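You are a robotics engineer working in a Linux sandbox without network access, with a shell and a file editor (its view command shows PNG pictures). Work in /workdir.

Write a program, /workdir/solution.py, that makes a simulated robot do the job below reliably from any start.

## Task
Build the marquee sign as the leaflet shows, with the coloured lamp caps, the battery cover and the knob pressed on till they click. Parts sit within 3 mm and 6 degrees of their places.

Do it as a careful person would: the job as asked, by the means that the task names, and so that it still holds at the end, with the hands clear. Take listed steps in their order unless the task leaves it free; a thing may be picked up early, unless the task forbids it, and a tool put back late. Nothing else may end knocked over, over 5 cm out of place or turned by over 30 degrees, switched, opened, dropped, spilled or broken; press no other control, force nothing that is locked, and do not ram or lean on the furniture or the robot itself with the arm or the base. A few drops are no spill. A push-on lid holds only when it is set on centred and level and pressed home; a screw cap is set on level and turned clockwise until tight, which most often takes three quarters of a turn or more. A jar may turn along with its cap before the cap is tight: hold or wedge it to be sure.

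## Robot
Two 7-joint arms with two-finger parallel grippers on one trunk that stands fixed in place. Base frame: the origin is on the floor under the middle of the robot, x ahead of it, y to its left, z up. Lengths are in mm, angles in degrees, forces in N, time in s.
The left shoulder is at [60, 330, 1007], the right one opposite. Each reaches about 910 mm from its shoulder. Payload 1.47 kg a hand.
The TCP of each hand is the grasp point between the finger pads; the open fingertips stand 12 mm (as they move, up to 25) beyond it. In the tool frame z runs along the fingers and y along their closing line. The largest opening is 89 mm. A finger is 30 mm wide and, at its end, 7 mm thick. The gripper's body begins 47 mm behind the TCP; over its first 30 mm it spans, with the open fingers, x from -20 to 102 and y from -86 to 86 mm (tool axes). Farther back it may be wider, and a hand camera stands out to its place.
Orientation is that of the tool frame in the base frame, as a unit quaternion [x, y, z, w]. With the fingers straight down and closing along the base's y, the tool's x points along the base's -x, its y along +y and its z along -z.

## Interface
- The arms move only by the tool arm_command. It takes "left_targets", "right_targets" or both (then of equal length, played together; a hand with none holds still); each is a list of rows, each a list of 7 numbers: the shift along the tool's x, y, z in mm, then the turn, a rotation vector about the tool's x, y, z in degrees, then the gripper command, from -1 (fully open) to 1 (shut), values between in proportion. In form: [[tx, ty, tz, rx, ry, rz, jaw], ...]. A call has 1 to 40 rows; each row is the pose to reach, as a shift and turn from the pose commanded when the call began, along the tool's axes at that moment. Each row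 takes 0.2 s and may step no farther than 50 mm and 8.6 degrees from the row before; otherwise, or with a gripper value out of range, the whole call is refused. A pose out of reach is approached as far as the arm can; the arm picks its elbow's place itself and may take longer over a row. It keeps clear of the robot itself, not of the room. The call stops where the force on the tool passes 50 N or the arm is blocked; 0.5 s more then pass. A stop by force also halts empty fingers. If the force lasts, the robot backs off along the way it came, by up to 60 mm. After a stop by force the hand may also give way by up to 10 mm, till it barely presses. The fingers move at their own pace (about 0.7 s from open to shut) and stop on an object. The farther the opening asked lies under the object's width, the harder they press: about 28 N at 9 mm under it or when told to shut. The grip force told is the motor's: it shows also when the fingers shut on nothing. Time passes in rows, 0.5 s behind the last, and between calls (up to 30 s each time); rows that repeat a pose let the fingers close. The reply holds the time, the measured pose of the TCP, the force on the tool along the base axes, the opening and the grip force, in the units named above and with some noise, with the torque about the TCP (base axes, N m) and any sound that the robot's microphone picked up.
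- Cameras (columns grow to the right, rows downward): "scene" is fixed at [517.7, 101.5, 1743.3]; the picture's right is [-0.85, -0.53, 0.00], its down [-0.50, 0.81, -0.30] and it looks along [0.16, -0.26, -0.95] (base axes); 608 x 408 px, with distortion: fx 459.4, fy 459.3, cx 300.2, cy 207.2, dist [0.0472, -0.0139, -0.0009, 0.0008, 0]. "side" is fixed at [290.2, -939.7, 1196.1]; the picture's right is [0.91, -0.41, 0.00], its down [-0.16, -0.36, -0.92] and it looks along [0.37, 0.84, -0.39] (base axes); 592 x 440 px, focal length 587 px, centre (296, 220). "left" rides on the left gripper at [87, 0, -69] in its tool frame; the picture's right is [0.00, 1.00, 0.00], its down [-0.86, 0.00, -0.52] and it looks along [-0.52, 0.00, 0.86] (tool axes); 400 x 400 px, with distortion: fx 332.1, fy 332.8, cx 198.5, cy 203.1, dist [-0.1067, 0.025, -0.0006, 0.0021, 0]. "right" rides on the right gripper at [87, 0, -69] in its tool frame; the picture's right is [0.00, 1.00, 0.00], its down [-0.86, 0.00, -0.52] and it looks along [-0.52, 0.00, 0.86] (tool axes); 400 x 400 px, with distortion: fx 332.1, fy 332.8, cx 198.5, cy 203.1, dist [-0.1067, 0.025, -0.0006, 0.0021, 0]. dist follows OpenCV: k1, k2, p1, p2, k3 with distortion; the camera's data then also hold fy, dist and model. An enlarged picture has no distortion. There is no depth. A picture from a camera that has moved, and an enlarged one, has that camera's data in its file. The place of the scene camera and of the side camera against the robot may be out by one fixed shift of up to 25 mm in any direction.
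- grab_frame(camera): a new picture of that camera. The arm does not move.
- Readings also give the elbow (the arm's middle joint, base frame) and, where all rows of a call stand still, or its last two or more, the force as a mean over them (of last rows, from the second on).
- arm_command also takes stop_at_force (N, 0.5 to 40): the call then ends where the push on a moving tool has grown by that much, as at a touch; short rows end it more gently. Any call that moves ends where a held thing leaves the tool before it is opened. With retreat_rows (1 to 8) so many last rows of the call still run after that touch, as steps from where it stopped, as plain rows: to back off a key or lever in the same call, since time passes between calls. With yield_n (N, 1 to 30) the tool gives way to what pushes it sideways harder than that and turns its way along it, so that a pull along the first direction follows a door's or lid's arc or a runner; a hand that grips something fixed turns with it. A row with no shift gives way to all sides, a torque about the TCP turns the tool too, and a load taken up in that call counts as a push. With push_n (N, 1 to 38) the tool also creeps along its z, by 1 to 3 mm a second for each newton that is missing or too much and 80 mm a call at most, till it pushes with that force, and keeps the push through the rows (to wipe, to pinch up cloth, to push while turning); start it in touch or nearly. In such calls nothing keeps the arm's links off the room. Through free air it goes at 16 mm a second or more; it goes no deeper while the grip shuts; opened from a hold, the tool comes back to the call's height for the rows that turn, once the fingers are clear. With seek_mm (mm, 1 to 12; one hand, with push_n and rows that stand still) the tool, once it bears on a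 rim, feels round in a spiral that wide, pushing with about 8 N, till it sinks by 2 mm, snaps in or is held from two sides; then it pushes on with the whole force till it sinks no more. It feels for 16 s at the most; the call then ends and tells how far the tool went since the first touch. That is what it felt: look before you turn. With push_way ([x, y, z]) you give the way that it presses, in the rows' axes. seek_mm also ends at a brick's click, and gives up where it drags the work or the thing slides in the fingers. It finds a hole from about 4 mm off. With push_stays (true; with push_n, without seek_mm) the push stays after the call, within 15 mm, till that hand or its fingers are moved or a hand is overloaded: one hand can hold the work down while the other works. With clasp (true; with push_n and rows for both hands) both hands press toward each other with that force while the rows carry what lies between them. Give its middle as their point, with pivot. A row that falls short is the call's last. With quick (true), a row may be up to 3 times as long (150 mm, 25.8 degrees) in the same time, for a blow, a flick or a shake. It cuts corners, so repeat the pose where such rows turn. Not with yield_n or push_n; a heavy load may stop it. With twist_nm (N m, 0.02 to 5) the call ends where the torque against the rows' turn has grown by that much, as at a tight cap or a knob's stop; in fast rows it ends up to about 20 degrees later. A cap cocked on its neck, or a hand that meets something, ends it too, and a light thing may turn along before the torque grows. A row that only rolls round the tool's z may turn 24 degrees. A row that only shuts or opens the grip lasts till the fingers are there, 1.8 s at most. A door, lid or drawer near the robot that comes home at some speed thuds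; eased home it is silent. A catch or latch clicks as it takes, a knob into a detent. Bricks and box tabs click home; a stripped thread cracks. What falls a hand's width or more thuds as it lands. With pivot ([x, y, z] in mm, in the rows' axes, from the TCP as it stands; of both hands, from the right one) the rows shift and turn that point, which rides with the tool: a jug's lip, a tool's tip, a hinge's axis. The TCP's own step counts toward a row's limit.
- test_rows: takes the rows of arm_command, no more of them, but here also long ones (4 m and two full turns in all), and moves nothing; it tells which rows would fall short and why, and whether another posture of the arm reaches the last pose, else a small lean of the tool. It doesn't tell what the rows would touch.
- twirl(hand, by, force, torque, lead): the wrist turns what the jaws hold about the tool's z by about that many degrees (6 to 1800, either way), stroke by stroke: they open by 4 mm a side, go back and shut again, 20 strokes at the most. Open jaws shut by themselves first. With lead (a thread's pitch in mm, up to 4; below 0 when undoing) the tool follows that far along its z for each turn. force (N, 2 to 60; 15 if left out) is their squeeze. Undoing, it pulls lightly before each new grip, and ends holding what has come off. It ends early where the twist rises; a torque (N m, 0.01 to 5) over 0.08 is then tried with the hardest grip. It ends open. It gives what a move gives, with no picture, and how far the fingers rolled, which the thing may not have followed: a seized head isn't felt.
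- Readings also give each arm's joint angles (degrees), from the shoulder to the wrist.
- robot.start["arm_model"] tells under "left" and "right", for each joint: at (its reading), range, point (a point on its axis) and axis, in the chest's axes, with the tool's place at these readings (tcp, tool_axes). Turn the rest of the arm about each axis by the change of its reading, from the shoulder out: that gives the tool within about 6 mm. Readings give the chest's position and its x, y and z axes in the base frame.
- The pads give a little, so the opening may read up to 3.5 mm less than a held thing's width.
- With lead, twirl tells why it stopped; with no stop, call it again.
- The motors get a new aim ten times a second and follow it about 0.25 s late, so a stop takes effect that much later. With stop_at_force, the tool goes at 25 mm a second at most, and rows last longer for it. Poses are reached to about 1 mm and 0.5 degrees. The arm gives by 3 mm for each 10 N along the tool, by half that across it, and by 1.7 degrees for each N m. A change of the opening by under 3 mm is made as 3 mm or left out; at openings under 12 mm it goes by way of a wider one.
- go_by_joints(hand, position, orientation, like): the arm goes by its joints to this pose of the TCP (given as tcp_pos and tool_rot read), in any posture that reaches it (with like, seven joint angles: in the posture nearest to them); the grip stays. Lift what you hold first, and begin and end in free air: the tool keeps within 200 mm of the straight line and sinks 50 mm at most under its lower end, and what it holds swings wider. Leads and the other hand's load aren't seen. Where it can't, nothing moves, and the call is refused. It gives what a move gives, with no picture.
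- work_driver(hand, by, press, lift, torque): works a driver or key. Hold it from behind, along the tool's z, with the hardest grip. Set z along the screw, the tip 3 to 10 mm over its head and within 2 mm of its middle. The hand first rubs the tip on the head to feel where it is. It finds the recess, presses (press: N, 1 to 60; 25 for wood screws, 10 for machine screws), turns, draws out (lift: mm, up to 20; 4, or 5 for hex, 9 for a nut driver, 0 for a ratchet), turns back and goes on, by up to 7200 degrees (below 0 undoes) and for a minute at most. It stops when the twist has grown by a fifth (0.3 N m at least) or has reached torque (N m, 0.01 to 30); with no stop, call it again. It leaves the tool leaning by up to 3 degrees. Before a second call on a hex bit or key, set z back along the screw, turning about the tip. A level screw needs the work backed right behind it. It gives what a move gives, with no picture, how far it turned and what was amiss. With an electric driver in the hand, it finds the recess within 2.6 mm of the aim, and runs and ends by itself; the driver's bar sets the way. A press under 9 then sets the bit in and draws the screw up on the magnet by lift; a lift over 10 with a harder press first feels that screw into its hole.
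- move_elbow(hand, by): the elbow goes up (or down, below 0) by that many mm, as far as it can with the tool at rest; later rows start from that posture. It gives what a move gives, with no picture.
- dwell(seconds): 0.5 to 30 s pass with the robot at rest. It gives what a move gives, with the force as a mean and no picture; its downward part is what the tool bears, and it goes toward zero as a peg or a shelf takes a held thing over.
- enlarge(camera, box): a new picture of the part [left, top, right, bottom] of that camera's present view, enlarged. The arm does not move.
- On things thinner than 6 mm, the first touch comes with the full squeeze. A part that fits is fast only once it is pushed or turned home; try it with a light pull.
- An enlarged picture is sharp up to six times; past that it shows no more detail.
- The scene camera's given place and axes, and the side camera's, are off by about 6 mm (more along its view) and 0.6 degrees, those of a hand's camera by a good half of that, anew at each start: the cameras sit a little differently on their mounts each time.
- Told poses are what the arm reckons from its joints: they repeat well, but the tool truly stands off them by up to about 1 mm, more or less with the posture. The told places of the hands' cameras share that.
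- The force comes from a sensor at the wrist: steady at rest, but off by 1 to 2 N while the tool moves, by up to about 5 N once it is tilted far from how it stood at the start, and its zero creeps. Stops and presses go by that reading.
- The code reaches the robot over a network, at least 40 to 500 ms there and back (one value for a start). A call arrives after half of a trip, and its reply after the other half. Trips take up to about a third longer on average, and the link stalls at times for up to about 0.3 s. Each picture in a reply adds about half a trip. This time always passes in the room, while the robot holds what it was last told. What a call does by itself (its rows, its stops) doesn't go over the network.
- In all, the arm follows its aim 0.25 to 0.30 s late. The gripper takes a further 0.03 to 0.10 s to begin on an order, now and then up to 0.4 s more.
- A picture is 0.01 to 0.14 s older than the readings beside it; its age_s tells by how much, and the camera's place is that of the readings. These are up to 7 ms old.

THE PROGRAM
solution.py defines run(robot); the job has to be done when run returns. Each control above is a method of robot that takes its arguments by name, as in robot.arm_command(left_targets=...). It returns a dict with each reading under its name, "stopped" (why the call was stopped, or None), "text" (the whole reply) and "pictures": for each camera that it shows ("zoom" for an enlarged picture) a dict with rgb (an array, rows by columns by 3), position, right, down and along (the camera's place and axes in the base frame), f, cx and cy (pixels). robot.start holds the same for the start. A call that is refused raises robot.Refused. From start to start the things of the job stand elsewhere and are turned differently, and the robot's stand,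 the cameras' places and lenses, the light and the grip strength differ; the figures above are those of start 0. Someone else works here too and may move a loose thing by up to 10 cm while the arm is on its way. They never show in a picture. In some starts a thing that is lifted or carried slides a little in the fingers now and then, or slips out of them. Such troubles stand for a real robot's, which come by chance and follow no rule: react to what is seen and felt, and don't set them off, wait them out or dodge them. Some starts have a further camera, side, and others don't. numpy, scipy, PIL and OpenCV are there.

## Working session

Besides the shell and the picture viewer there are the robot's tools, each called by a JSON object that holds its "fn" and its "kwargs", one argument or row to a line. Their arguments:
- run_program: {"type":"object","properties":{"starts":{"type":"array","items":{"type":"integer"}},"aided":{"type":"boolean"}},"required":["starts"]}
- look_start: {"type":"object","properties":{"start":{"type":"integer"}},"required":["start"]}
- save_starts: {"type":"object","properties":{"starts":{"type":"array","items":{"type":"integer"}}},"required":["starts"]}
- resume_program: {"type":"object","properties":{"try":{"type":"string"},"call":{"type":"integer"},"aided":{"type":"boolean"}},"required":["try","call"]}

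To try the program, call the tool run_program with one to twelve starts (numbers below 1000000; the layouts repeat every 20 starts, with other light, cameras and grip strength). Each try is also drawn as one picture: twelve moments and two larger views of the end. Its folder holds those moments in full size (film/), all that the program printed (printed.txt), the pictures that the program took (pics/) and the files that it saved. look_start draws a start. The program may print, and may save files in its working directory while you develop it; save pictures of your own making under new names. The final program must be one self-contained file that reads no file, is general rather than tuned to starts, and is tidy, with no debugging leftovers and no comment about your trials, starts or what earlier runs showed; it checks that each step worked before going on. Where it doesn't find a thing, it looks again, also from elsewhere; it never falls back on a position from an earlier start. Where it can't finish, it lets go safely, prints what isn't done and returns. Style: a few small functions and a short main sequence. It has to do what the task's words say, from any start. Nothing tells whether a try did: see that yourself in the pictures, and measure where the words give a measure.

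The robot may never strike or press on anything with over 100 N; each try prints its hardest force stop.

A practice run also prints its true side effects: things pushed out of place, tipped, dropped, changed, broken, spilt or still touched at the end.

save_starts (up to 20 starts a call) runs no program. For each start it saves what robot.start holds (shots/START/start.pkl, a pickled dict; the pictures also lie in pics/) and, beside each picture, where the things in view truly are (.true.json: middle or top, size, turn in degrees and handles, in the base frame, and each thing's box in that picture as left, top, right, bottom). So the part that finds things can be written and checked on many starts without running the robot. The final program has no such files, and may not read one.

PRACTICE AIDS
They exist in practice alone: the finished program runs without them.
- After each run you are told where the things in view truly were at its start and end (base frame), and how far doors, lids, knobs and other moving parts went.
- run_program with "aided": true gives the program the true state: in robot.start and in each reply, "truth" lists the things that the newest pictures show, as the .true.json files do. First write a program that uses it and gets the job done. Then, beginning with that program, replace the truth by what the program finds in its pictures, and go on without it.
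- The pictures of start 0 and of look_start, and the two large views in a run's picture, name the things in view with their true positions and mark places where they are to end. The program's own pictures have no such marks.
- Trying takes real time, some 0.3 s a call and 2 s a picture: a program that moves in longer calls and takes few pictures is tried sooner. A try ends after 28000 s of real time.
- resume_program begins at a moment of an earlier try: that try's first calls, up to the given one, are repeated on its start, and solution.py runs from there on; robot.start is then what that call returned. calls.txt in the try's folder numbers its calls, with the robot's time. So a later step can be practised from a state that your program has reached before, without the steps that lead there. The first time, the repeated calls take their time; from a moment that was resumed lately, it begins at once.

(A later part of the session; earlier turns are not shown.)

View /workdir/v/a.jpg

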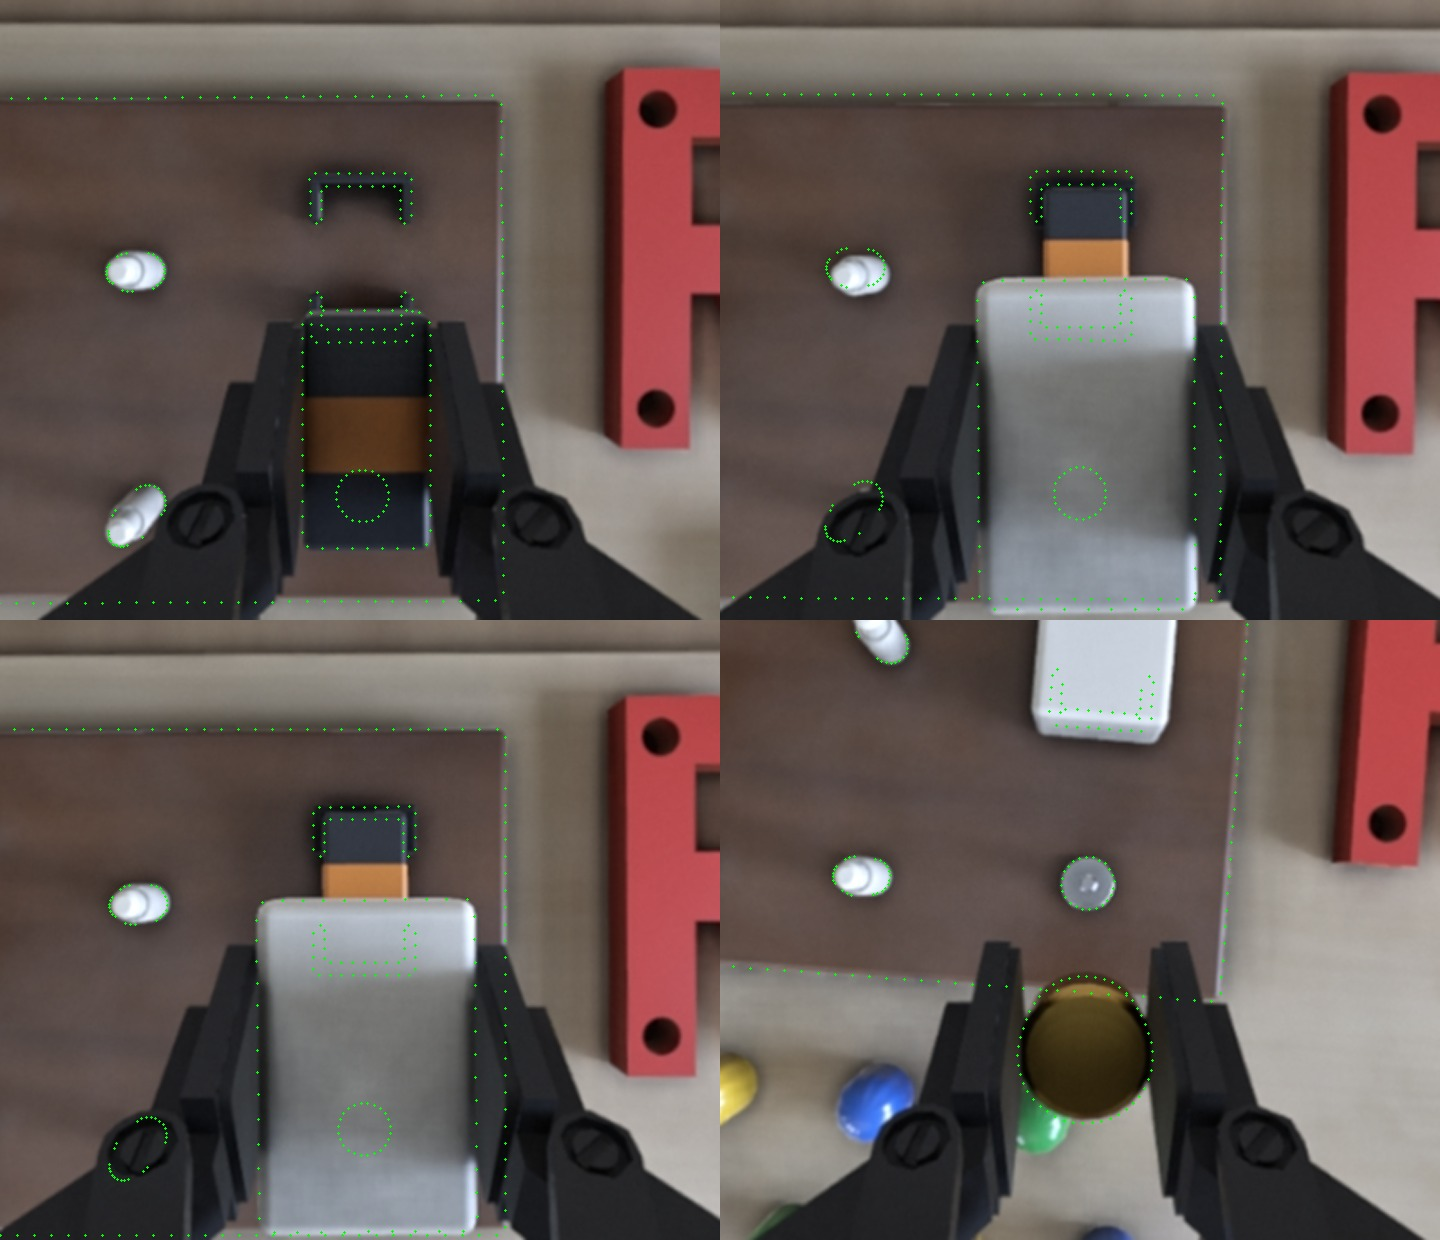

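```bash
cd /workdir; ls; ls runs; cat mk.sh; wc -l src/*.py; cat src/1_kit.py
```

```text
base.py
col.py
dev.py
exp
g1.pkl
g1.py
g2.py
g3.py
geo0.py
kin.py
mk.sh
pics
runs
shape_fit.py
shots
solution.py
src
src_v1
start0
sub.py
sv.py
t1.py
t2.py
t3.py
t4.py
t5.py
t6.py
t7.py
t8.py
tile.py
v
002_start0
003_start5
004_start0
005_start0
006_start0
007_start0
008_start0
009_start0
010_start1
010_start2
010_start3
011_start1
011_start2
#!/bin/bash
# ./mk.sh [final | exp/file.py]
cd /workdir; cat src/[0-9]*.py > solution.py
if [ "$1" != final ]; then cat src/debug.py $1 >> solution.py; fi
python3 -c "import solution"
  280 src/1_kit.py
  187 src/2_see.py
  159 src/3_arm.py
  200 src/4_find.py
   88 src/5_plan.py
  176 src/6_job.py
   80 src/debug.py
 1170 total
"""Builds the BAR marquee sign: letters, lamp caps, battery, battery cover and knob.

Everything is found with the hand cameras, by fitting the known outlines of the parts to the
pictures. The hands lean outward, which adds reach and points their cameras straight down.
Lengths are in mm, angles in degrees, forces in N.
"""
from dataclasses import dataclass
from itertools import combinations, product

import cv2
import numpy as np
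from scipy.ndimage import gaussian_filter1d, minimum_filter1d
from scipy.optimize import least_squares
from scipy.spatial import cKDTree
from scipy.spatial.transform import Rotation

UP = np.array([0.0, 0.0, 1.0])


class Trouble(Exception):
    """A step did not work."""


# ---------------------------------------------------------------- geometry

class Pose:
    """A place and orientation; calling it maps points out of its own frame."""

    def __init__(self, p=(0, 0, 0), R=np.eye(3)):
        self.p, self.R = np.array(p, float), R

    def __call__(self, points):
        return np.asarray(points) @ self.R.T + self.p

    def __mul__(self, other):
        return Pose(self(other.p), self.R @ other.R)

    def __add__(self, shift):
        return Pose(self.p + shift, self.R)

    def inv(self):
        return Pose(-self.p @ self.R, self.R.T)

    def moved(self, step):
        """This pose after a shift and a turn, given as six numbers in its own axes."""
        return self * Pose(step[:3], Rotation.from_rotvec(step[3:6], degrees=True).as_matrix())

    def step_to(self, other):
        turn = Rotation.from_matrix(self.R.T @ other.R).as_rotvec(degrees=True)
        return np.r_[(other.p - self.p) @ self.R, turn]

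    def at_height(self, z):
        return self + (z - self.p[2]) * UP


def turned(p, yaw=0, pitch=0, roll=0):
    return Pose(p, Rotation.from_euler("ZYX", [yaw, pitch, roll], degrees=True).as_matrix())


def bearing(vector):
    return np.degrees(np.arctan2(vector[1], vector[0]))


def towards(angle):
    return np.array([np.cos(np.radians(angle)), np.sin(np.radians(angle)), 0.0])


def wrap(angle, period=360):
    return (angle + period / 2) % period - period / 2


def unit(vectors):
    return vectors / np.linalg.norm(vectors, axis=-1, keepdims=True)


def apart(a, b):
    """The distance in plan view."""
    return np.linalg.norm(np.subtract(a, b)[..., :2], axis=-1)


def tilt(pose):
    return np.degrees(np.arccos(np.clip(pose.R[2, 2], -1, 1)))


def crossing(lines):
    """The point nearest to the lines, each given by two points."""
    across = [np.eye(3) - np.outer(unit(b - a), unit(b - a)) for a, b in lines]
    return np.linalg.solve(sum(across), sum(m @ a for m, (a, _) in zip(across, lines)))


def arc(x, y, radius, first, last, count=24):
    return [(x, y) + radius * towards(a)[:2] for a in np.linspace(first, last, count)]


def ring(radius):
    return radius * np.array([towards(a) for a in range(0, 360, 15)])


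def disc(radius):
    return ring(radius)[:, :2]


def oblong(width, length):
    return np.array([(-1, -1), (1, -1), (1, 1), (-1, 1)]) * (width / 2, length / 2)


class Shape:
    """An upright solid: outlines with the material to their left, and a profile of (outward offset, height)."""

    def __init__(self, outlines, profile, colour, spacing=3):
        self.outlines, self.colour = [np.array(outline, float) for outline in outlines], colour
        corners = np.vstack(self.outlines)
        sides = np.vstack([np.roll(outline, -1, 0) for outline in self.outlines]) - corners
        counts = np.ceil(np.linalg.norm(sides, axis=1) / spacing).astype(int)
        points = np.vstack([corner + np.outer((np.arange(n) + 0.5) / n, side)
                            for corner, side, n in zip(corners, sides, counts)])
        self.tangents = np.repeat(unit(np.c_[sides, 0 * counts]), counts, 0)
        self.outward = np.cross(self.tangents, UP)
        self.skin = np.stack([np.c_[points, np.full(len(points), z)] + offset * self.outward for offset, z in profile])
        self.height, self.radius = profile[-1][1], np.linalg.norm(corners, axis=1).max()
        self.middle = (profile[0][1] + self.height) / 2 * UP
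        self.points = self.skin.reshape(-1, 3)
        self.top = np.vstack([self.skin[-1] - k * min(4, self.radius / 9) * self.outward for k in (1, 2, 3)])

    def rim(self, eye):
        """Points on the silhouette for that eye, and the silhouette's outward normals."""
        rays = self.skin - eye
        outermost = np.argmax((rays * self.outward).sum(2) / abs(rays[..., 2]), 0)
        rim = self.skin[outermost, np.arange(len(outermost))]
        return rim, unit(np.cross(self.tangents, eye - rim))

    def inside(self):
        """Points at which its colour shows."""
        return self.top


class Lump(Shape):
    """A convex solid, which may be seen from any side."""

    def showing(self, eye):
        return self.points

    def rim(self, eye):
        points = self.showing(eye)
        rays = Rotation.align_vectors([UP], [self.middle - eye])[0].apply(points - eye)
        flat = rays[:, :2] / rays[:, 2:]
        hull = cv2.convexHull(flat.astype(np.float32) * 1000, returnPoints=False)[:, 0]
        hull = np.r_[hull, hull[0]]
        way = np.r_[0, np.cumsum(np.linalg.norm(np.diff(flat[hull], axis=0), axis=1))]
        share, side = np.modf(np.interp((np.arange(48) + 0.5) / 48 * way[-1], way, np.arange(len(way))))
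        first, second = points[hull[side.astype(int)]], points[hull[side.astype(int) + 1]]
        rim = first + share[:, None] * (second - first)
        return rim, unit(np.cross(second - first, rim - eye))

    def inside(self):
        return self.middle + ring(6.5)


class PaleBox(Lump):
    """A box of which only the uppermost face stands out."""

    def showing(self, eye):
        way = eye - self.middle
        nearness = self.points @ (np.sign(way) * (abs(way) == abs(way).max()))
        return self.points[nearness > nearness.max() - 2]


class Mark(Shape):
    """A flat outline that shows from one side only: a patch on a part's top, or a hole in its foot."""

    def rim(self, eye):
        side = 1 if self.height else -1
        rim, normals = super().rim(eye)
        shown = len(rim) * (side * unit(eye - self.middle)[2] > 0.2)
        return rim[:shown], normals[:shown]


# ---------------------------------------------------------------- the kit

# Per colour: what makes it stand out from mat and board, given r, g, b freed of shading and the
# brightness v; and its range of hue.
COLOURS = {
    "red": (lambda r, g, b, v: r - 1.1 * g, (-20, 16)),
    "orange": (lambda r, g, b, v: 0.8 * r - b, (16, 38)),
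    "banded": (lambda r, g, b, v: abs(b - r + 22), (16, 38)),
    "brass": (lambda r, g, b, v: 0.86 * g - b, (28, 56)),
    "yellow": (lambda r, g, b, v: 0.86 * g - b, (34, 66)),
    "green": (lambda r, g, b, v: 1.1 * g - 0.7 * r - 0.4 * b, (95, 170)),
    "blue": (lambda r, g, b, v: b - 0.86 * g, (200, 250)),
    "black": (lambda r, g, b, v: b - r, None),
    "white": (lambda r, g, b, v: np.minimum(b, r + 12) * (v + 20) / 300, None),
    "dark": (lambda r, g, b, v: -v, None),
}

ORIGIN = np.zeros(3)
BOARD = Shape([oblong(424, 176)], [(0, -20), (0, 0)], "dark", 6)
POSTS = {"B": [(-185.4, 53.1), (-185.4, 0), (-123.8, 27.9), (-185.4, -53.1), (-119.8, -27.9)],
         "A": [(-48.2, 50), (-48.2, -24.1), (-83.5, -53.1), (-12.9, -53.1)],
         "R": [(24.8, 53.1), (88.3, 27.8), (24.8, -53.1), (87.9, -53.1)]}
HOLDER_AT, SHAFT_AT = np.array([163, 32, 0]), np.array([163, -50, 0])

POST_PROFILE = [(0, 0), (0, 15.4), (-2, 22.8), (-3.5, 25)]
POST = Shape([disc(6.35)], POST_PROFILE, "white")
POST_TIP = Shape([disc(6.35)], POST_PROFILE[1:], "white")
SHAFT = Shape([disc(9.1)], [(0, 2.5), (-6, 2.6), (-6.5, 14)], "white")
CLIP = np.array([(16.8, 12), (16.8, 27.9), (-16.8, 27.9), (-16.8, 12),
                 (-13.8, 12), (-13.8, 24.9), (13.8, 24.9), (13.8, 12)])
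HOLDER = Shape([CLIP, -CLIP], [(0, 0), (0, 10)], "black", 4)

LETTERS = {
    "B": [[(-45.4, 67.6), (-45.4, -67.6)] + arc(4.8, -27.7, 39.9, -90, 48) + arc(0.8, 27.7, 39.9, -38, 90),
          [(-21.1, 12.1), (-21.1, 43.3)] + arc(0.8, 27.7, 15.6, 90, -90, 12),
          [(-21.1, -43.3), (-21.1, -12.1)] + arc(4.8, -27.7, 15.6, 90, -90, 12)],
    "A": [[(-51.7, -67.6), (-27.2, -67.6), (-18.7, -36.3), (18.7, -36.3), (27.2, -67.6), (51.7, -67.6),
           (15.9, 67.6), (-15.9, 67.6)], [(-11.8, -11.8), (0, 33), (11.8, -11.8)]],
    "R": [[(-48.1, 67.6), (-48.1, -67.6), (-23.9, -67.6), (-23.9, -12.1), (-7.9, -12.1), (22, -67.6),
           (48.6, -67.6), (17.5, -8.7)] + arc(0, 27.7, 39.9, -62, 90),
          [(-23.9, 12.1), (-23.9, 43.3)] + arc(0, 27.7, 15.6, 90, -90, 12)],
}
DOME = [(0, 0)] + [(11.7 * (np.cos(a) - 1), 13 + 11 * np.sin(a)) for a in np.radians(range(0, 90, 14))]


@dataclass(eq=False)
class Kind:
    shape: Shape
    marks: list
    width: float         # between the fingers
    entry: float         # how far above its seat it first meets the board's fittings
    symmetry: int        # the turn after which it fits its seat again
    clicks: bool = False
    grips: tuple = ()    # of a letter: (x, y, height, heading) of the strokes that leave room for the fingers
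    pad: tuple = (0, 0)  # where to press on its top

    @property
    def model(self):
        return [(shape, ORIGIN) for shape in [self.shape, *self.marks]]

    @property
    def small(self):
        return isinstance(self.shape, Lump)


@dataclass(eq=False)
class Part:
    name: str
    kind: Kind
    seat: np.ndarray     # its foot when home, in the frame of the board's top
    home: bool = False


def letter(name, x, pad, *grips):
    shape = Shape(LETTERS[name], [(0, 0), (0, 16)], "red", 4.6)
    return Part("letter " + name, Kind(shape, [], 24.3, 25, 360, grips=grips, pad=pad), np.array([x, 0, 0]))


def push_on(shape, hole, entry, symmetry=10):
    return Kind(shape, [Mark([hole], [(0, 0)], "dark", 4)], np.ptp(shape.points[:, 0]), entry, symmetry, clicks=True)


def caps(colour, name):
    kind = push_on(Lump([disc(11.8)], DOME, colour), disc(4.8), 8.5)
    return [Part(f"{colour} cap {k}", kind, np.array([x, y, 16.5])) for k, (x, y) in enumerate(POSTS[name], 1)]


def leaflet():
    """The parts in the order of the leaflet's steps."""
    battery = Kind(Lump([oblong(26.4, 48)], [(-1.4, 0), (0, 1.7), (0, 15.5), (-1.4, 17.2)], "banded"),
                   [Mark([oblong(25.6, 15.4)], [(0, 17.2)], "orange")], 26.4, 10, 180)
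    cover = push_on(PaleBox([oblong(42, 64)], [(0, 0), (0, 23.3), (-1.7, 25)], "white"), oblong(36, 58), 18, 180)
    knob = push_on(Lump([disc(14)], [(0, 0), (0, 16), (-2, 18)], "brass"), disc(3.4), 10)
    return [letter("R", 60.7, (-5, 0), (-36, -30, 3.5, 90), (-36, 27.7, 5.5, 90), (22, -40, 3.5, 118),
                   (-8, 55.4, 5.5, 0)),
            letter("A", -48.2, (19, 2), (35.8, -54, 3.5, 104.8), (-35.8, -54, 3.5, 75.2)),
            letter("B", -152.2, (0, 0), (-33.3, -27.7, 5.5, 90), (-33.3, 27.7, 5.5, 90), (-5, -55.4, 5.5, 0)),
            *caps("yellow", "B"), *caps("green", "A"), *caps("blue", "R"),
            Part("battery pack", battery, HOLDER_AT),
            Part("battery cover", cover, HOLDER_AT),
            Part("knob", knob, SHAFT_AT + 4 * UP)]
```

```bash
cd /workdir; cat src/2_see.py
```

```text
# ---------------------------------------------------------------- seeing

# How far a fit may change x, y, z and the turns about them.
FLAT = np.array([10, 10, 0, 0, 0, 5.0])
LEVEL = np.array([10, 10, 10, 0, 0, 5.0])
FREE = np.array([10, 10, 10, 10, 10, 10.0])


class View:
    """A picture without distortion, with its camera's pose. Hidden pixels hold NaN."""

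    def __init__(self, picture, pose):
        self.pose, self.f = pose, picture["f"]
        self.centre = np.array([picture["cx"], picture["cy"]]) - 0.5
        self.rgb = np.array(picture["rgb"], np.float32)
        if "dist" in picture:
            ideal = np.array([[self.f, 0, self.centre[0]], [0, self.f, self.centre[1]], [0, 0, 1]])
            lens = ideal + np.diag([0, picture["fy"] - self.f, 0])
            self.rgb = cv2.undistort(self.rgb, lens, np.array(picture["dist"]), None, ideal)

    def pixels(self, points):
        local = self.pose.inv()(points)
        return (self.centre + self.f * local[..., :2] / np.maximum(local[..., 2:], 10)).astype(np.float32)

    def on_level(self, pixels, z):
        rays = np.c_[(pixels - self.centre) / self.f, np.ones(len(pixels))] @ self.pose.R.T
        return self.pose.p + rays * (z - self.pose.p[2]) / rays[:, 2:]

    def colours(self, grid):
        return cv2.remap(self.rgb, self.pixels(grid), None, cv2.INTER_LINEAR, borderValue=(np.nan,) * 3)

    def grain(self, point):
        """The size of a pixel at that point."""
        return max(self.pose.inv()(point)[2], 80) / self.f

    def hide(self, points):
        mask = np.zeros(self.rgb.shape[:2], np.uint8)
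        cv2.fillConvexPoly(mask, cv2.convexHull(np.round(self.pixels(points)).astype(np.int32)), 1)
        self.rgb[cv2.dilate(mask, np.ones((5, 5))) > 0] = np.nan


def tone(rgb, colour):
    """How strongly the colour shows in each pixel."""
    brightness = rgb.mean(2)
    return COLOURS[colour][0](*(100 * rgb.transpose(2, 0, 1) / (brightness + 20)), brightness)


def trace(view, shape, pose, reach):
    """Seeks the edge across the visible silhouette; gives rows of point, normal and offset (NaN: no edge)."""
    rim, normals = shape.rim(pose.inv()(view.pose.p))
    if not len(rim):
        return np.zeros((0, 7))
    rim, normals, pitch = pose(rim), normals @ pose.R.T, view.grain(pose(shape.middle)) / 2
    across = np.arange(-int(reach / pitch) - 4, int(reach / pitch) + 5) * pitch
    rgb = view.colours(rim[:, None] + across[:, None] * normals[:, None])
    fall, change = (-gaussian_filter1d(values, 1.5, axis=1, order=1, mode="nearest", truncate=2.5)
                    for values in (tone(rgb, shape.colour), rgb))
    visible = np.isfinite(fall[:, abs(across) < 2.5 * pitch]).all(1)
    edge = np.nan_to_num(np.sqrt(np.maximum(fall, 0) * np.linalg.norm(change, axis=2)))
    best = across[edge.argmax(1)]
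    weight = np.maximum(edge - 0.6 * edge.max(1)[:, None], 1e-9) * (abs(across - best[:, None]) < 4.5 * pitch)
    offsets = np.where((edge.max(1) > 1.5) & (abs(best) <= reach + pitch), weight @ across / weight.sum(1), np.nan)
    return np.c_[rim, normals, offsets][visible]


def solve(slopes, offsets, scatter):
    """Least squares that pay little heed to outliers and keep each unknown to about 1."""
    x, weights = None, np.ones(len(offsets))
    for scale in np.geomspace(4, 1, 8) * scatter:
        x = np.linalg.solve(slopes.T * weights @ slopes + 0.5 * np.eye(slopes.shape[1]), slopes.T * weights @ offsets)
        weights = 1 / (1 + ((offsets - slopes @ x) / scale) ** 2) ** 2
    return x


@dataclass(eq=False)
class Fit:
    pose: Pose
    agreement: float     # the share of the visible silhouette that lies on an edge
    evidence: int        # points of the silhouette for it, less those against


def fit(views, model, pose, freedom=FLAT, axes=np.eye(3), reach=5):
    """Fits the pose of a model, which is a list of (shape, position), to the views."""
    grain = views[0].grain(pose.p)
    for span in (reach, reach, reach * 0.7, 2.5, 2):
        edges = np.vstack([trace(view, shape, pose * Pose(at), span) for view in views for shape, at in model])
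        points, normals, offsets = np.split(edges[np.isfinite(edges[:, 6])], [3, 6], axis=1)
        pivot = Pose(pose(model[0][0].middle), axes)
        slopes = np.c_[normals @ axes, np.radians(np.cross(points - pivot.p, normals)) @ axes] * freedom
        slopes = np.c_[slopes, np.full(len(points), 0.2)]  # blur and gloss shift all edges in or out
        x = solve(slopes, offsets[:, 0], span / 4 + grain / 2)
        pose = pivot.moved(x[:6] * freedom) * pivot.inv() * pose
    x[6] = np.clip(0.2 * x[6], -0.3 - grain, 0.3 + grain) / 0.2
    agreeing = np.sum(abs(offsets[:, 0] - slopes @ x) < 0.55 + 0.6 * grain)
    return Fit(pose, agreeing / max(len(edges), 20), 2 * agreeing - len(edges))


def peaks(score, window, count):
    """(column, row) of the highest local maxima."""
    rows, columns = np.nonzero((score == cv2.dilate(score, np.ones((window, window)))) & (score > 0))
    return np.c_[columns, rows][np.argsort(-score[rows, columns])[:count]]


def stencil(shape, yaw, cell):
    """A filter for the mean inside the turned outline, less the mean just around it."""
    half = int(shape.radius / cell) + 5
    inside = np.zeros((2 * half + 1,) * 2, np.float32)
    turn = turned(ORIGIN, yaw).R[:2, :2]
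    cv2.fillPoly(inside, [np.round(outline @ turn.T / cell + half).astype(np.int32) for outline in shape.outlines], 1)
    around = cv2.dilate(inside, np.ones((7, 7))) - inside
    return inside / inside.sum() - around / around.sum()


def has_colour(view, shape, pose):
    """Tells whether the shape's colour shows there, and more so than around it."""
    inner, outer = (view.colours(pose(points)[None])
                    for points in (shape.inside(), shape.middle + ring(shape.radius + 8)))
    if max(np.isnan(inner).mean(), np.isnan(outer).mean() / 2) > 0.4:
        return False
    rgb = np.nanmedian(inner, 1, keepdims=True)
    hue, saturation, _ = cv2.cvtColor(rgb, cv2.COLOR_RGB2HSV)[0, 0]
    hues = COLOURS[shape.colour][1]
    return (tone(rgb, shape.colour).item() > np.nanpercentile(tone(outer, shape.colour), 70) + 7
            and (saturation > 0.33 and (hue - hues[0]) % 360 < hues[1] - hues[0] if hues else saturation < 0.25))


def spot(view, kind, level):
    """Rough poses, upright on that level, of what looks like things of this kind."""
    cell, shape = 1.5, kind.shape
    frame = view.on_level((oblong(1, 1) + 0.5) * view.rgb.shape[1::-1], level + shape.middle[2])
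    grid = np.stack(np.meshgrid(*map(np.arange, frame.min(0), frame.max(0) + 1, [cell] * 3)), 3)[:, :, 0]
    image = tone(view.colours(grid), shape.colour)
    image = np.fmax(image, np.nanpercentile(image, 70)).astype(np.float32)
    yaws = range(0, kind.symmetry, 5)
    scores = np.array([cv2.filter2D(image, -1, stencil(shape, yaw, cell)) for yaw in yaws])
    poses = [turned(grid[row, column], yaws[scores[:, row, column].argmax()]).at_height(level)
             for column, row in peaks(scores.max(0) - 7, int(shape.radius) | 1, 25)]
    return [pose for pose in poses if has_colour(view, shape, pose)]


def postures(shape, pose):
    """The upright pose, and the ways in which the shape may have tumbled there."""
    angles = (45, 90, 135) if isinstance(shape, Lump) else (12,)
    turns = [ORIGIN] + [angle * towards(way) for angle, way in product(angles, range(0, 360, 45))]
    turns += [180 * towards(90)] * isinstance(shape, Lump)
    return [pose.moved(np.r_[shape.middle, turn]) * Pose(-shape.middle) for turn in turns]


def locate(views, kind, near):
    """Fits a thing of that kind near the pose, whichever way up, to views from two sides."""
    middle, guesses = kind.shape.middle, []
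    for poses in product(*(spot(view, kind, near.p[2])[:3] for view in views)):
        point = crossing([(view.pose.p, pose(middle)) for view, pose in zip(views, poses)])
        guesses.append(Pose(point - middle, poses[0].R))
    if not guesses:
        return Fit(near, 0, -999)
    guess = min(guesses, key=lambda pose: np.linalg.norm(pose.p - near.p))
    fits = [fit(views, kind.model, pose, FREE) for pose in postures(kind.shape, guess)]
    return max(fits, key=lambda found: found.evidence + 6 * (tilt(found.pose) < 8))


def match_pegs(view, pegs):
    """The pose that best lays the pattern of pegs on the picture's bright spots, at any distance."""
    bright = np.nan_to_num(view.rgb[..., 1:].max(2), nan=np.nanmedian(view.rgb))
    contrast = cv2.GaussianBlur(bright, (0, 0), 3) / (cv2.medianBlur(bright.astype(np.uint8), 41) + 20.0)
    spots = peaks(contrast - 1.1, 15, 40)
    if len(spots) < 6:
        return None
    level = view.pose.p[2] - 350
    flat = view.on_level(spots, level)[:, :2]
    tree, seen, pattern = cKDTree(flat), flat @ (1, 1j), pegs[:, :2] @ (1, 1j)
    layouts = np.vstack([(seen[:, None, None] + (seen - seen[:, None])[..., None] * (pattern - a) / (b - a))
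                         .reshape(-1, len(pegs)) for a, b in combinations(pattern, 2) if 100 < abs(b - a) < 160])
    factors = (layouts[:, 1] - layouts[:, 0]) / (pattern[1] - pattern[0])
    gaps, nearest = tree.query(np.stack([layouts.real, layouts.imag], 2))
    closeness = np.maximum(1 - (gaps / (9 * abs(factors[:, None]) + 1e-9)) ** 2, 0)
    best = np.argmax(closeness.sum(1) * (abs(factors) > 0.55) * (abs(factors) < 2.2))
    hit = closeness[best] > 0
    if hit.sum() < 5:
        return None
    start = [*flat[nearest[best]].mean(0), level, np.angle(factors[best], deg=True)]
    rays = view.on_level(spots[nearest[best, hit]], view.pose.p[2] - 1) - view.pose.p
    x = least_squares(lambda v: np.cross(turned(v[:3], v[3])(pegs[hit]) - view.pose.p, rays).ravel(), start,
                      loss="soft_l1").x
    return turned(x[:3], x[3])
```

```bash
cd /workdir; cat src/3_arm.py src/4_find.py
```

```text
# ---------------------------------------------------------------- moving

LEAN = 31     # at this lean a hand's camera looks straight down
TIP = 24.7    # how far the fingertips stand beyond the TCP, unless they are wide open
OPEN = 89


def leaning(point, heading, lean=LEAN):
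    """The tool pose that leans toward the heading, with the low side of the fingertips at the point."""
    return turned(point, heading, -lean, 180) * Pose((13 * np.clip(lean / 20, -1, 1), 0, -TIP))


def heading_of(tool):
    return bearing(tool.R[:, 1]) + 90


def lean_of(tool):
    return np.degrees(np.arcsin(tool.R[2, 0]))


def hand_room(tool, opening, obstacles):
    """The least distance from the hand to those of the points that stand higher than its fingertips."""
    lowest = tool([(-15, 0, TIP), (15, 0, TIP)])[:, 2].min()
    x, y, z = tool.inv()(obstacles[obstacles[:, 2] > lowest]).T
    half = np.interp(TIP - z, [17, 18, 40, 56, 72], [6.2, 12, 14, 26, 45]) / 2
    fingers = np.max([abs(x) - 15, abs(abs(y) - opening / 2 - half) - half, z - TIP], 0)
    body = np.max([abs(x - 41) - 61 + np.clip(z + 77, -30, 0), abs(y) - 86, z + 47], 0)
    return np.minimum(fingers, body).min(initial=50)


class Arm:
    def __init__(self, robot, hand):
        self.robot, self.hand = robot, hand
        self.shoulder = np.add(robot.start["chest position"], robot.start["arm_model"][hand]["point"][0])
        self.opening, self.clicks, self.mount_error = OPEN, 0, np.zeros(6)
        self.read(robot.start)
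        self.aim = self.pose
        self.camera = self.view(robot.start["pictures"][hand])
        self.camera.pose = self.pose.inv() * self.camera.pose

    def read(self, reply):
        position, turn, force, self.width = (reply[f"{self.hand}_{name}"]
                                             for name in ("tcp_pos", "tool_rot", "contact_force", "grip_width"))
        self.pose, self.force = Pose(position, Rotation.from_quat(turn).as_matrix()), np.array(force)
        self.clicks += any(sound in str(reply.get("heard")) for sound in ("snap", "click"))
        return reply["stopped"]

    def spare_reach(self, tool):
        shoulder = tool.inv()(self.shoulder)
        return 640 - np.hypot(np.hypot(*shoulder[:2]) - 76, shoulder[2] + 247)

    def heading_to(self, point):
        return bearing(point - self.shoulder)

    def play(self, path, **options):
        """Runs through the poses, one a row, and keeps track of the commanded pose. Tells why it stopped."""
        for first in range(0, len(path), 40):
            stretch = path[first:first + 40]
            rows = [np.r_[self.aim.step_to(pose), 1 - 2 * self.opening / OPEN].tolist() for pose in stretch]
            stopped = self.read(self.robot.arm_command(**{self.hand + "_targets": rows}, **options))
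            self.aim = self.pose if stopped else stretch[-1]
            if stopped:
                return stopped
        return None

    def path(self, targets, stride):
        """Straight lines through the targets, in steps."""
        path = []
        for start, end in zip([self.aim, *targets], targets):
            step = start.step_to(end)
            count = 1 + int(max(np.linalg.norm(step[:3]) / stride, np.linalg.norm(step[3:]) / 7))
            path += [start.moved(step * k / count) for k in range(1, count + 1)]
        return path

    def go(self, *targets, stride=25):
        """Moves through free air."""
        stopped = self.play(self.path(targets, stride))
        if stopped:
            raise Trouble(stopped)
        error = self.aim.step_to(self.pose)
        self.aim = self.aim.moved(error * (1 if np.linalg.norm(error) > 2.5 else 0.45))

    def settle(self, target, within=0.5):
        """Moves to a pose and repeats that till the coarse steps of the joints land close to it."""
        for _ in range(5):
            self.go(target, stride=15)
            if np.linalg.norm((self.pose.p - target.p) * (1, 1, 0.3)) < within:
                break
        if np.linalg.norm(self.pose.step_to(target)) > 4:
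            raise Trouble("the arm does not get there")

    def lower(self, z, stride=2):
        """Goes straight down to that height unless it touches something; tells whether it did."""
        target = self.aim.at_height(z)
        touched = self.play(self.path([target], stride), stop_at_force=2 + stride / 2)
        if touched:
            self.aim = target.at_height(self.pose.p[2])
        return bool(touched)

    def rise(self, z):
        if self.aim.p[2] < z - 2:
            self.go(self.aim.at_height(z), stride=20)

    def travel(self, target, z):
        """Goes to the target, or over it, by a way that keeps the TCP above z."""
        self.rise(z)
        self.go(target.at_height(max(z, target.p[2])), stride=35)

    def grip(self, opening):
        if opening != self.opening:
            self.opening = opening
            self.play([self.aim] * 2)

    def park(self):
        """Takes the rest posture: to the side, elbow up, camera outward."""
        rest = leaning(self.shoulder + (440, 110 * np.sign(self.shoulder[1]), -20), 0)
        self.read(self.robot.go_by_joints(hand=self.hand, position=rest.p.tolist(), like=[0, 0, 0, 130, 0, 15, 0],
                                          orientation=Rotation.from_matrix(rest.R).as_quat().tolist()))
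        self.aim = self.pose

    def vantage(self, point, distance, heading):
        """The pose from which the camera looks down on the point."""
        tool = leaning(point, heading)
        return tool + (point - (tool * self.camera.pose)((0, 0, distance)))

    def view(self, picture):
        axes = Rotation.from_matrix(np.c_[picture["right"], picture["down"], picture["along"]]).as_matrix()
        return View(picture, Pose(picture["position"], axes).moved(self.mount_error))

    def look(self, detail=None):
        """A view from the hand's camera; enlarged around the detail's points, if they are given."""
        if detail is None:
            return self.view(self.robot.grab_frame(camera=self.hand)["pictures"][self.hand])
        pixels = self.camera.pixels(self.pose.inv()(detail)).clip(10, np.array(self.camera.rgb.shape[1::-1]) - 10)
        box = np.r_[pixels.min(0) - 10, pixels.max(0) + 10].astype(int).tolist()
        return self.view(self.robot.enlarge(camera=self.hand, box=box)["pictures"]["zoom"])

    def hide_fingers(self, view):
        tip = np.interp(self.width, [0, 45, 60, OPEN], [25.5, 24.5, 22.5, 13])
        for side in (1, -1):
            for sections in ([(tip, 7), (tip - 19, 12), (tip - 40, 14)], [(tip - 40, 14), (tip - 60, 30)]):
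                view.hide(self.pose([(x, side * (self.width / 2 + y), z)
                                     for z, thickness in sections for x, y in product((-15, 15), (0, thickness))]))
        return view

    def press(self, force):
        """From a touch, pushes down harder and harder, up to that force or till a click is heard, and lets up."""
        start, rest, clicks = self.aim, self.force, self.clicks
        way = -UP - 0.2 * towards(heading_of(start))  # under load the leaning hand gives forward
        for _ in range(14):
            push = self.force - rest
            if self.clicks > clicks or push[2] > force or self.pose.p[2] < start.p[2] - 14:
                break
            relief = np.clip(0.3 * push, -1.5, 1.5) * (1, 1, 0)
            if self.play(self.path([self.aim + way * np.clip(force - push[2], 2, 7.5) + relief], 3)):
                break
        self.play(self.path([start + 3 * UP], 15))


# ---------------------------------------------------------------- finding

@dataclass(eq=False)
class Thing:
    """A loose part, where it was last seen; while it is held, its pose is in the tool frame."""
    kind: Kind
    pose: Pose
    agreement: float = 1

    def overlaps(self, other):
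        size = min(self.kind.shape.radius, other.kind.shape.radius)
        return self.kind.small == other.kind.small and apart(self.pose.p, other.pose.p) < size + 3


class Bench:
    """The two arms, and what is known of the board and the parts."""

    def __init__(self, robot):
        self.arms = [Arm(robot, "right"), Arm(robot, "left")]
        self.parts = leaflet()
        self.board, self.held = None, None
        self.loose = []
        self.clearings = []  # places on the table from which parts were taken

    @property
    def table(self):
        return self.board(BOARD.points[0])[2]

    @property
    def clear(self):
        """The height of the TCP at which the hand, and what it holds, passes over everything."""
        return self.board.p[2] + 85 if self.board else self.arm.shoulder[2] - 110

    def use(self, arm):
        if arm is not self.arm:
            self.arm.rise(self.clear + 50)
            self.arm.park()
            self.arm = arm
        return arm

    def reach(self, point, distance):
        """Changes arms if the one in use cannot bring its camera near that far over the point."""
        return self.use(max(self.arms, key=lambda arm: min(0, arm.spare_reach(
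            arm.vantage(point, distance, arm.heading_to(point)))) + 25 * (arm is self.arm)))

    def look_at(self, point, distance, turn=0, detail=None):
        """A view straight down on the point, as nearly as the arm reaches."""
        arm = self.arm
        tool = arm.vantage(point, distance, arm.heading_to(point) + turn)
        while arm.spare_reach(tool) < 0:
            tool = tool + -5 * towards(arm.heading_to(tool.p))
        arm.rise(self.clear)
        if not self.held:
            arm.opening = OPEN
        arm.travel(tool, self.clear)
        return arm.hide_fingers(arm.look(detail))

    def fittings(self):
        """What shows of the pegs and fittings on the board by now, as a model."""
        home = [part for part in self.parts if part.home]
        bare = [(POST_TIP if any(part.name == "letter " + name for part in home) else POST, np.array([x, y, 0]))
                for name in POSTS for x, y in POSTS[name]] + [(SHAFT, SHAFT_AT), (HOLDER, HOLDER_AT)]
        return ([(part.kind.shape, part.seat) for part in home if part.kind.clicks]
                + [(shape, at) for shape, at in bare if all(apart(part.seat, at) > 1 for part in home)])

    def obstacles(self):
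        """Points on everything that stands on the table."""
        fixed = self.fittings() + [(part.kind.shape, part.seat) for part in self.parts if part.home]
        things = [(shape, self.board * Pose(at)) for shape, at in [(BOARD, ORIGIN), *fixed]]
        things += [(thing.kind.shape, thing.pose) for thing in self.loose if thing.agreement > 0.55]
        return np.vstack([pose(points) for shape, pose in things for points in (shape.points, shape.top)])

    def kinds_left(self):
        return list(dict.fromkeys(part.kind for part in self.parts if not part.home))

    def hide_fitted(self, view):
        """Blanks the fitted parts that could be taken for those sought next."""
        for part in self.parts:
            if part.home and part.kind.small == self.kinds_left()[0].small:
                view.hide(self.board(part.seat + part.kind.shape.points))
        return view


def find_board(bench):
    """Scans the table from high up till the pattern of the board's pegs is seen."""
    model = bench.fittings()
    pegs = np.array([at + shape.middle for shape, at in model if at[0] < SHAFT_AT[0]])
    for x, y in product((660, 780, 520), (-150, 100, -400, 350)):
        point = np.array([x, y, bench.arm.shoulder[2] - 250])
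        if not bench.held:
            bench.reach(point, 300)
        view = bench.look_at(point, 390)
        guess = match_pegs(view, pegs)
        found = guess and fit([view], model, guess, LEVEL)
        if found and found.agreement > 0.55:
            bench.board = found.pose.at_height((bench.board or found.pose).p[2])
            return
    raise Trouble("the back board is not to be seen")


def feel(bench, point, depth):
    """Lowers the shut fingertips onto the point, at most that depth past it; tells how far above it they touch."""
    arm = bench.arm
    tool = leaning(point + UP, arm.heading_to(point)) + 1.7 * towards(arm.heading_to(point))
    arm.rise(tool.p[2] + 4 + depth)
    arm.grip(0)
    arm.settle(tool.at_height(arm.aim.p[2]), 0.8)
    if not arm.lower(tool.p[2] - depth - 4):
        raise Trouble("the fingers feel nothing there")
    return arm.pose.p[2] - tool.p[2]


def gauge_board(bench):
    """Finds the board, and its exact height by touching a bare spot between its pegs."""
    find_board(bench)
    spot = bench.board((-10, 0, 0))
    arm = bench.reach(spot, 200)
    arm.travel(leaning(spot, arm.heading_to(spot)), bench.clear - 15)
    bench.board += feel(bench, spot, 8) * UP


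def calibrate(bench, arm):
    """Finds how the arm's camera sits on its mount, from several views of the pegs."""
    bench.use(arm)
    target = min([(-130, -10, 15), (35, 0, 15)], key=lambda point: apart(bench.board(point), arm.shoulder))
    sightings = []
    for distance, turn in ((320, 0), (190, -40), (180, 0), (190, 40)):
        view = bench.look_at(bench.board(target), distance, turn)
        rough = fit([view], bench.fittings(), bench.board, reach=12)
        found = fit([view], bench.fittings(), rough.pose, LEVEL)
        if found.agreement < 0.6:
            raise Trouble("the back board is not where it was")
        sightings.append((view.pose, view.pose.inv()(found.pose(target))))

    def misfits(x):
        seen = np.array([camera.moved(x[:6])(point) for camera, point in sightings])
        return np.r_[(seen - bench.board(target) - (*x[6:], 0)).ravel(), x[:3] / 8, x[3:6]]

    result = least_squares(misfits, np.zeros(8))
    if abs(result.fun).max() > 2.5:
        raise Trouble("the views of the pegs disagree")
    arm.mount_error += result.x[:6]
    bench.board += (*result.x[6:], 0)


def survey(bench, point):
    """Looks down on the table around the point, and notes the loose parts there."""
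    bench.reach(point, 300)
    view = bench.hide_fitted(bench.look_at(point, 360))
    things = [thing for thing in bench.loose
              if np.isnan(view.colours(thing.pose(thing.kind.shape.points)[None])).mean() > 0.1]
    for kind in bench.kinds_left():
        for rough in spot(view, kind, bench.table):
            found = fit([view], kind.model, rough) if kind.small else fit([view], kind.model, rough, FREE, reach=9)
            if (kind.small or found.agreement > 0.5) and min(apart(rough.p, arm.shoulder) for arm in bench.arms) < 880:
                things.append(Thing(kind, found.pose if found.agreement > 0.5 else rough, found.agreement))
    bench.loose = []
    for thing in sorted(things, key=lambda thing: -thing.agreement - 0.15 * (thing.kind is bench.kinds_left()[0])):
        if not any(thing.overlaps(other) for other in bench.loose):
            bench.loose.append(thing)


def outlooks(bench):
    """Points from above which the whole table around the board is seen; the first three cover the near side."""
    places = [(250, -100), (0, -160), (-270, -100), (430, -160), (-430, -160), (350, 50), (0, 40), (-350, 50)]
    return list(bench.board([(x, y, -20) for x, y in places]))


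def inspect(bench, thing):
    """Looks at the thing from two sides, which tells how it lies; tells whether it is what it seemed."""
    kind, point = thing.kind, Pose(thing.pose(thing.kind.shape.middle)).at_height(bench.table).p
    across = 65 * towards(bench.reach(point, 215).heading_to(point) + 90)
    detail = point + (kind.shape.radius + 20) * np.vstack([np.eye(3), -np.eye(3)[:2]]) + 12 * UP
    views = [bench.hide_fitted(bench.look_at(eye, 215, detail=detail if kind.small else None))
             for eye in sorted([point - across, point + across], key=lambda eye: apart(eye, bench.arm.pose.p))]
    fits = {other: locate(views, other, Pose(point)) for other in bench.kinds_left() if other.small == kind.small}
    best = fits[kind]
    if tilt(best.pose) < (8 if kind.small else 2.5) and abs(best.pose.p[2] - bench.table) < 4:
        best.pose = fit(views, kind.model, turned(best.pose.p, bearing(best.pose.R[:, 0])).at_height(bench.table)).pose
    thing.pose = best.pose
    return best.agreement > 0.5 and all(best.agreement >= other.agreement for other in fits.values()
                                        if apart(other.pose.p, best.pose.p) < kind.shape.radius)


def find(bench, part):
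    """A loose thing of the part's kind. Where none is known, it searches the table, beginning nearby."""
    seat, hand = bench.board(part.seat), bench.arm.pose.p
    places = sorted(outlooks(bench), key=lambda point: apart(point, hand))
    while True:
        known = [thing for thing in bench.loose if thing.kind is part.kind]
        for thing in sorted(known, key=lambda thing: (thing.agreement < 0.75, apart(thing.pose.p, seat))):
            bench.loose.remove(thing)
            if inspect(bench, thing):
                return thing
        if not places:
            raise Trouble("it is not to be seen")
        survey(bench, places.pop(0))
```

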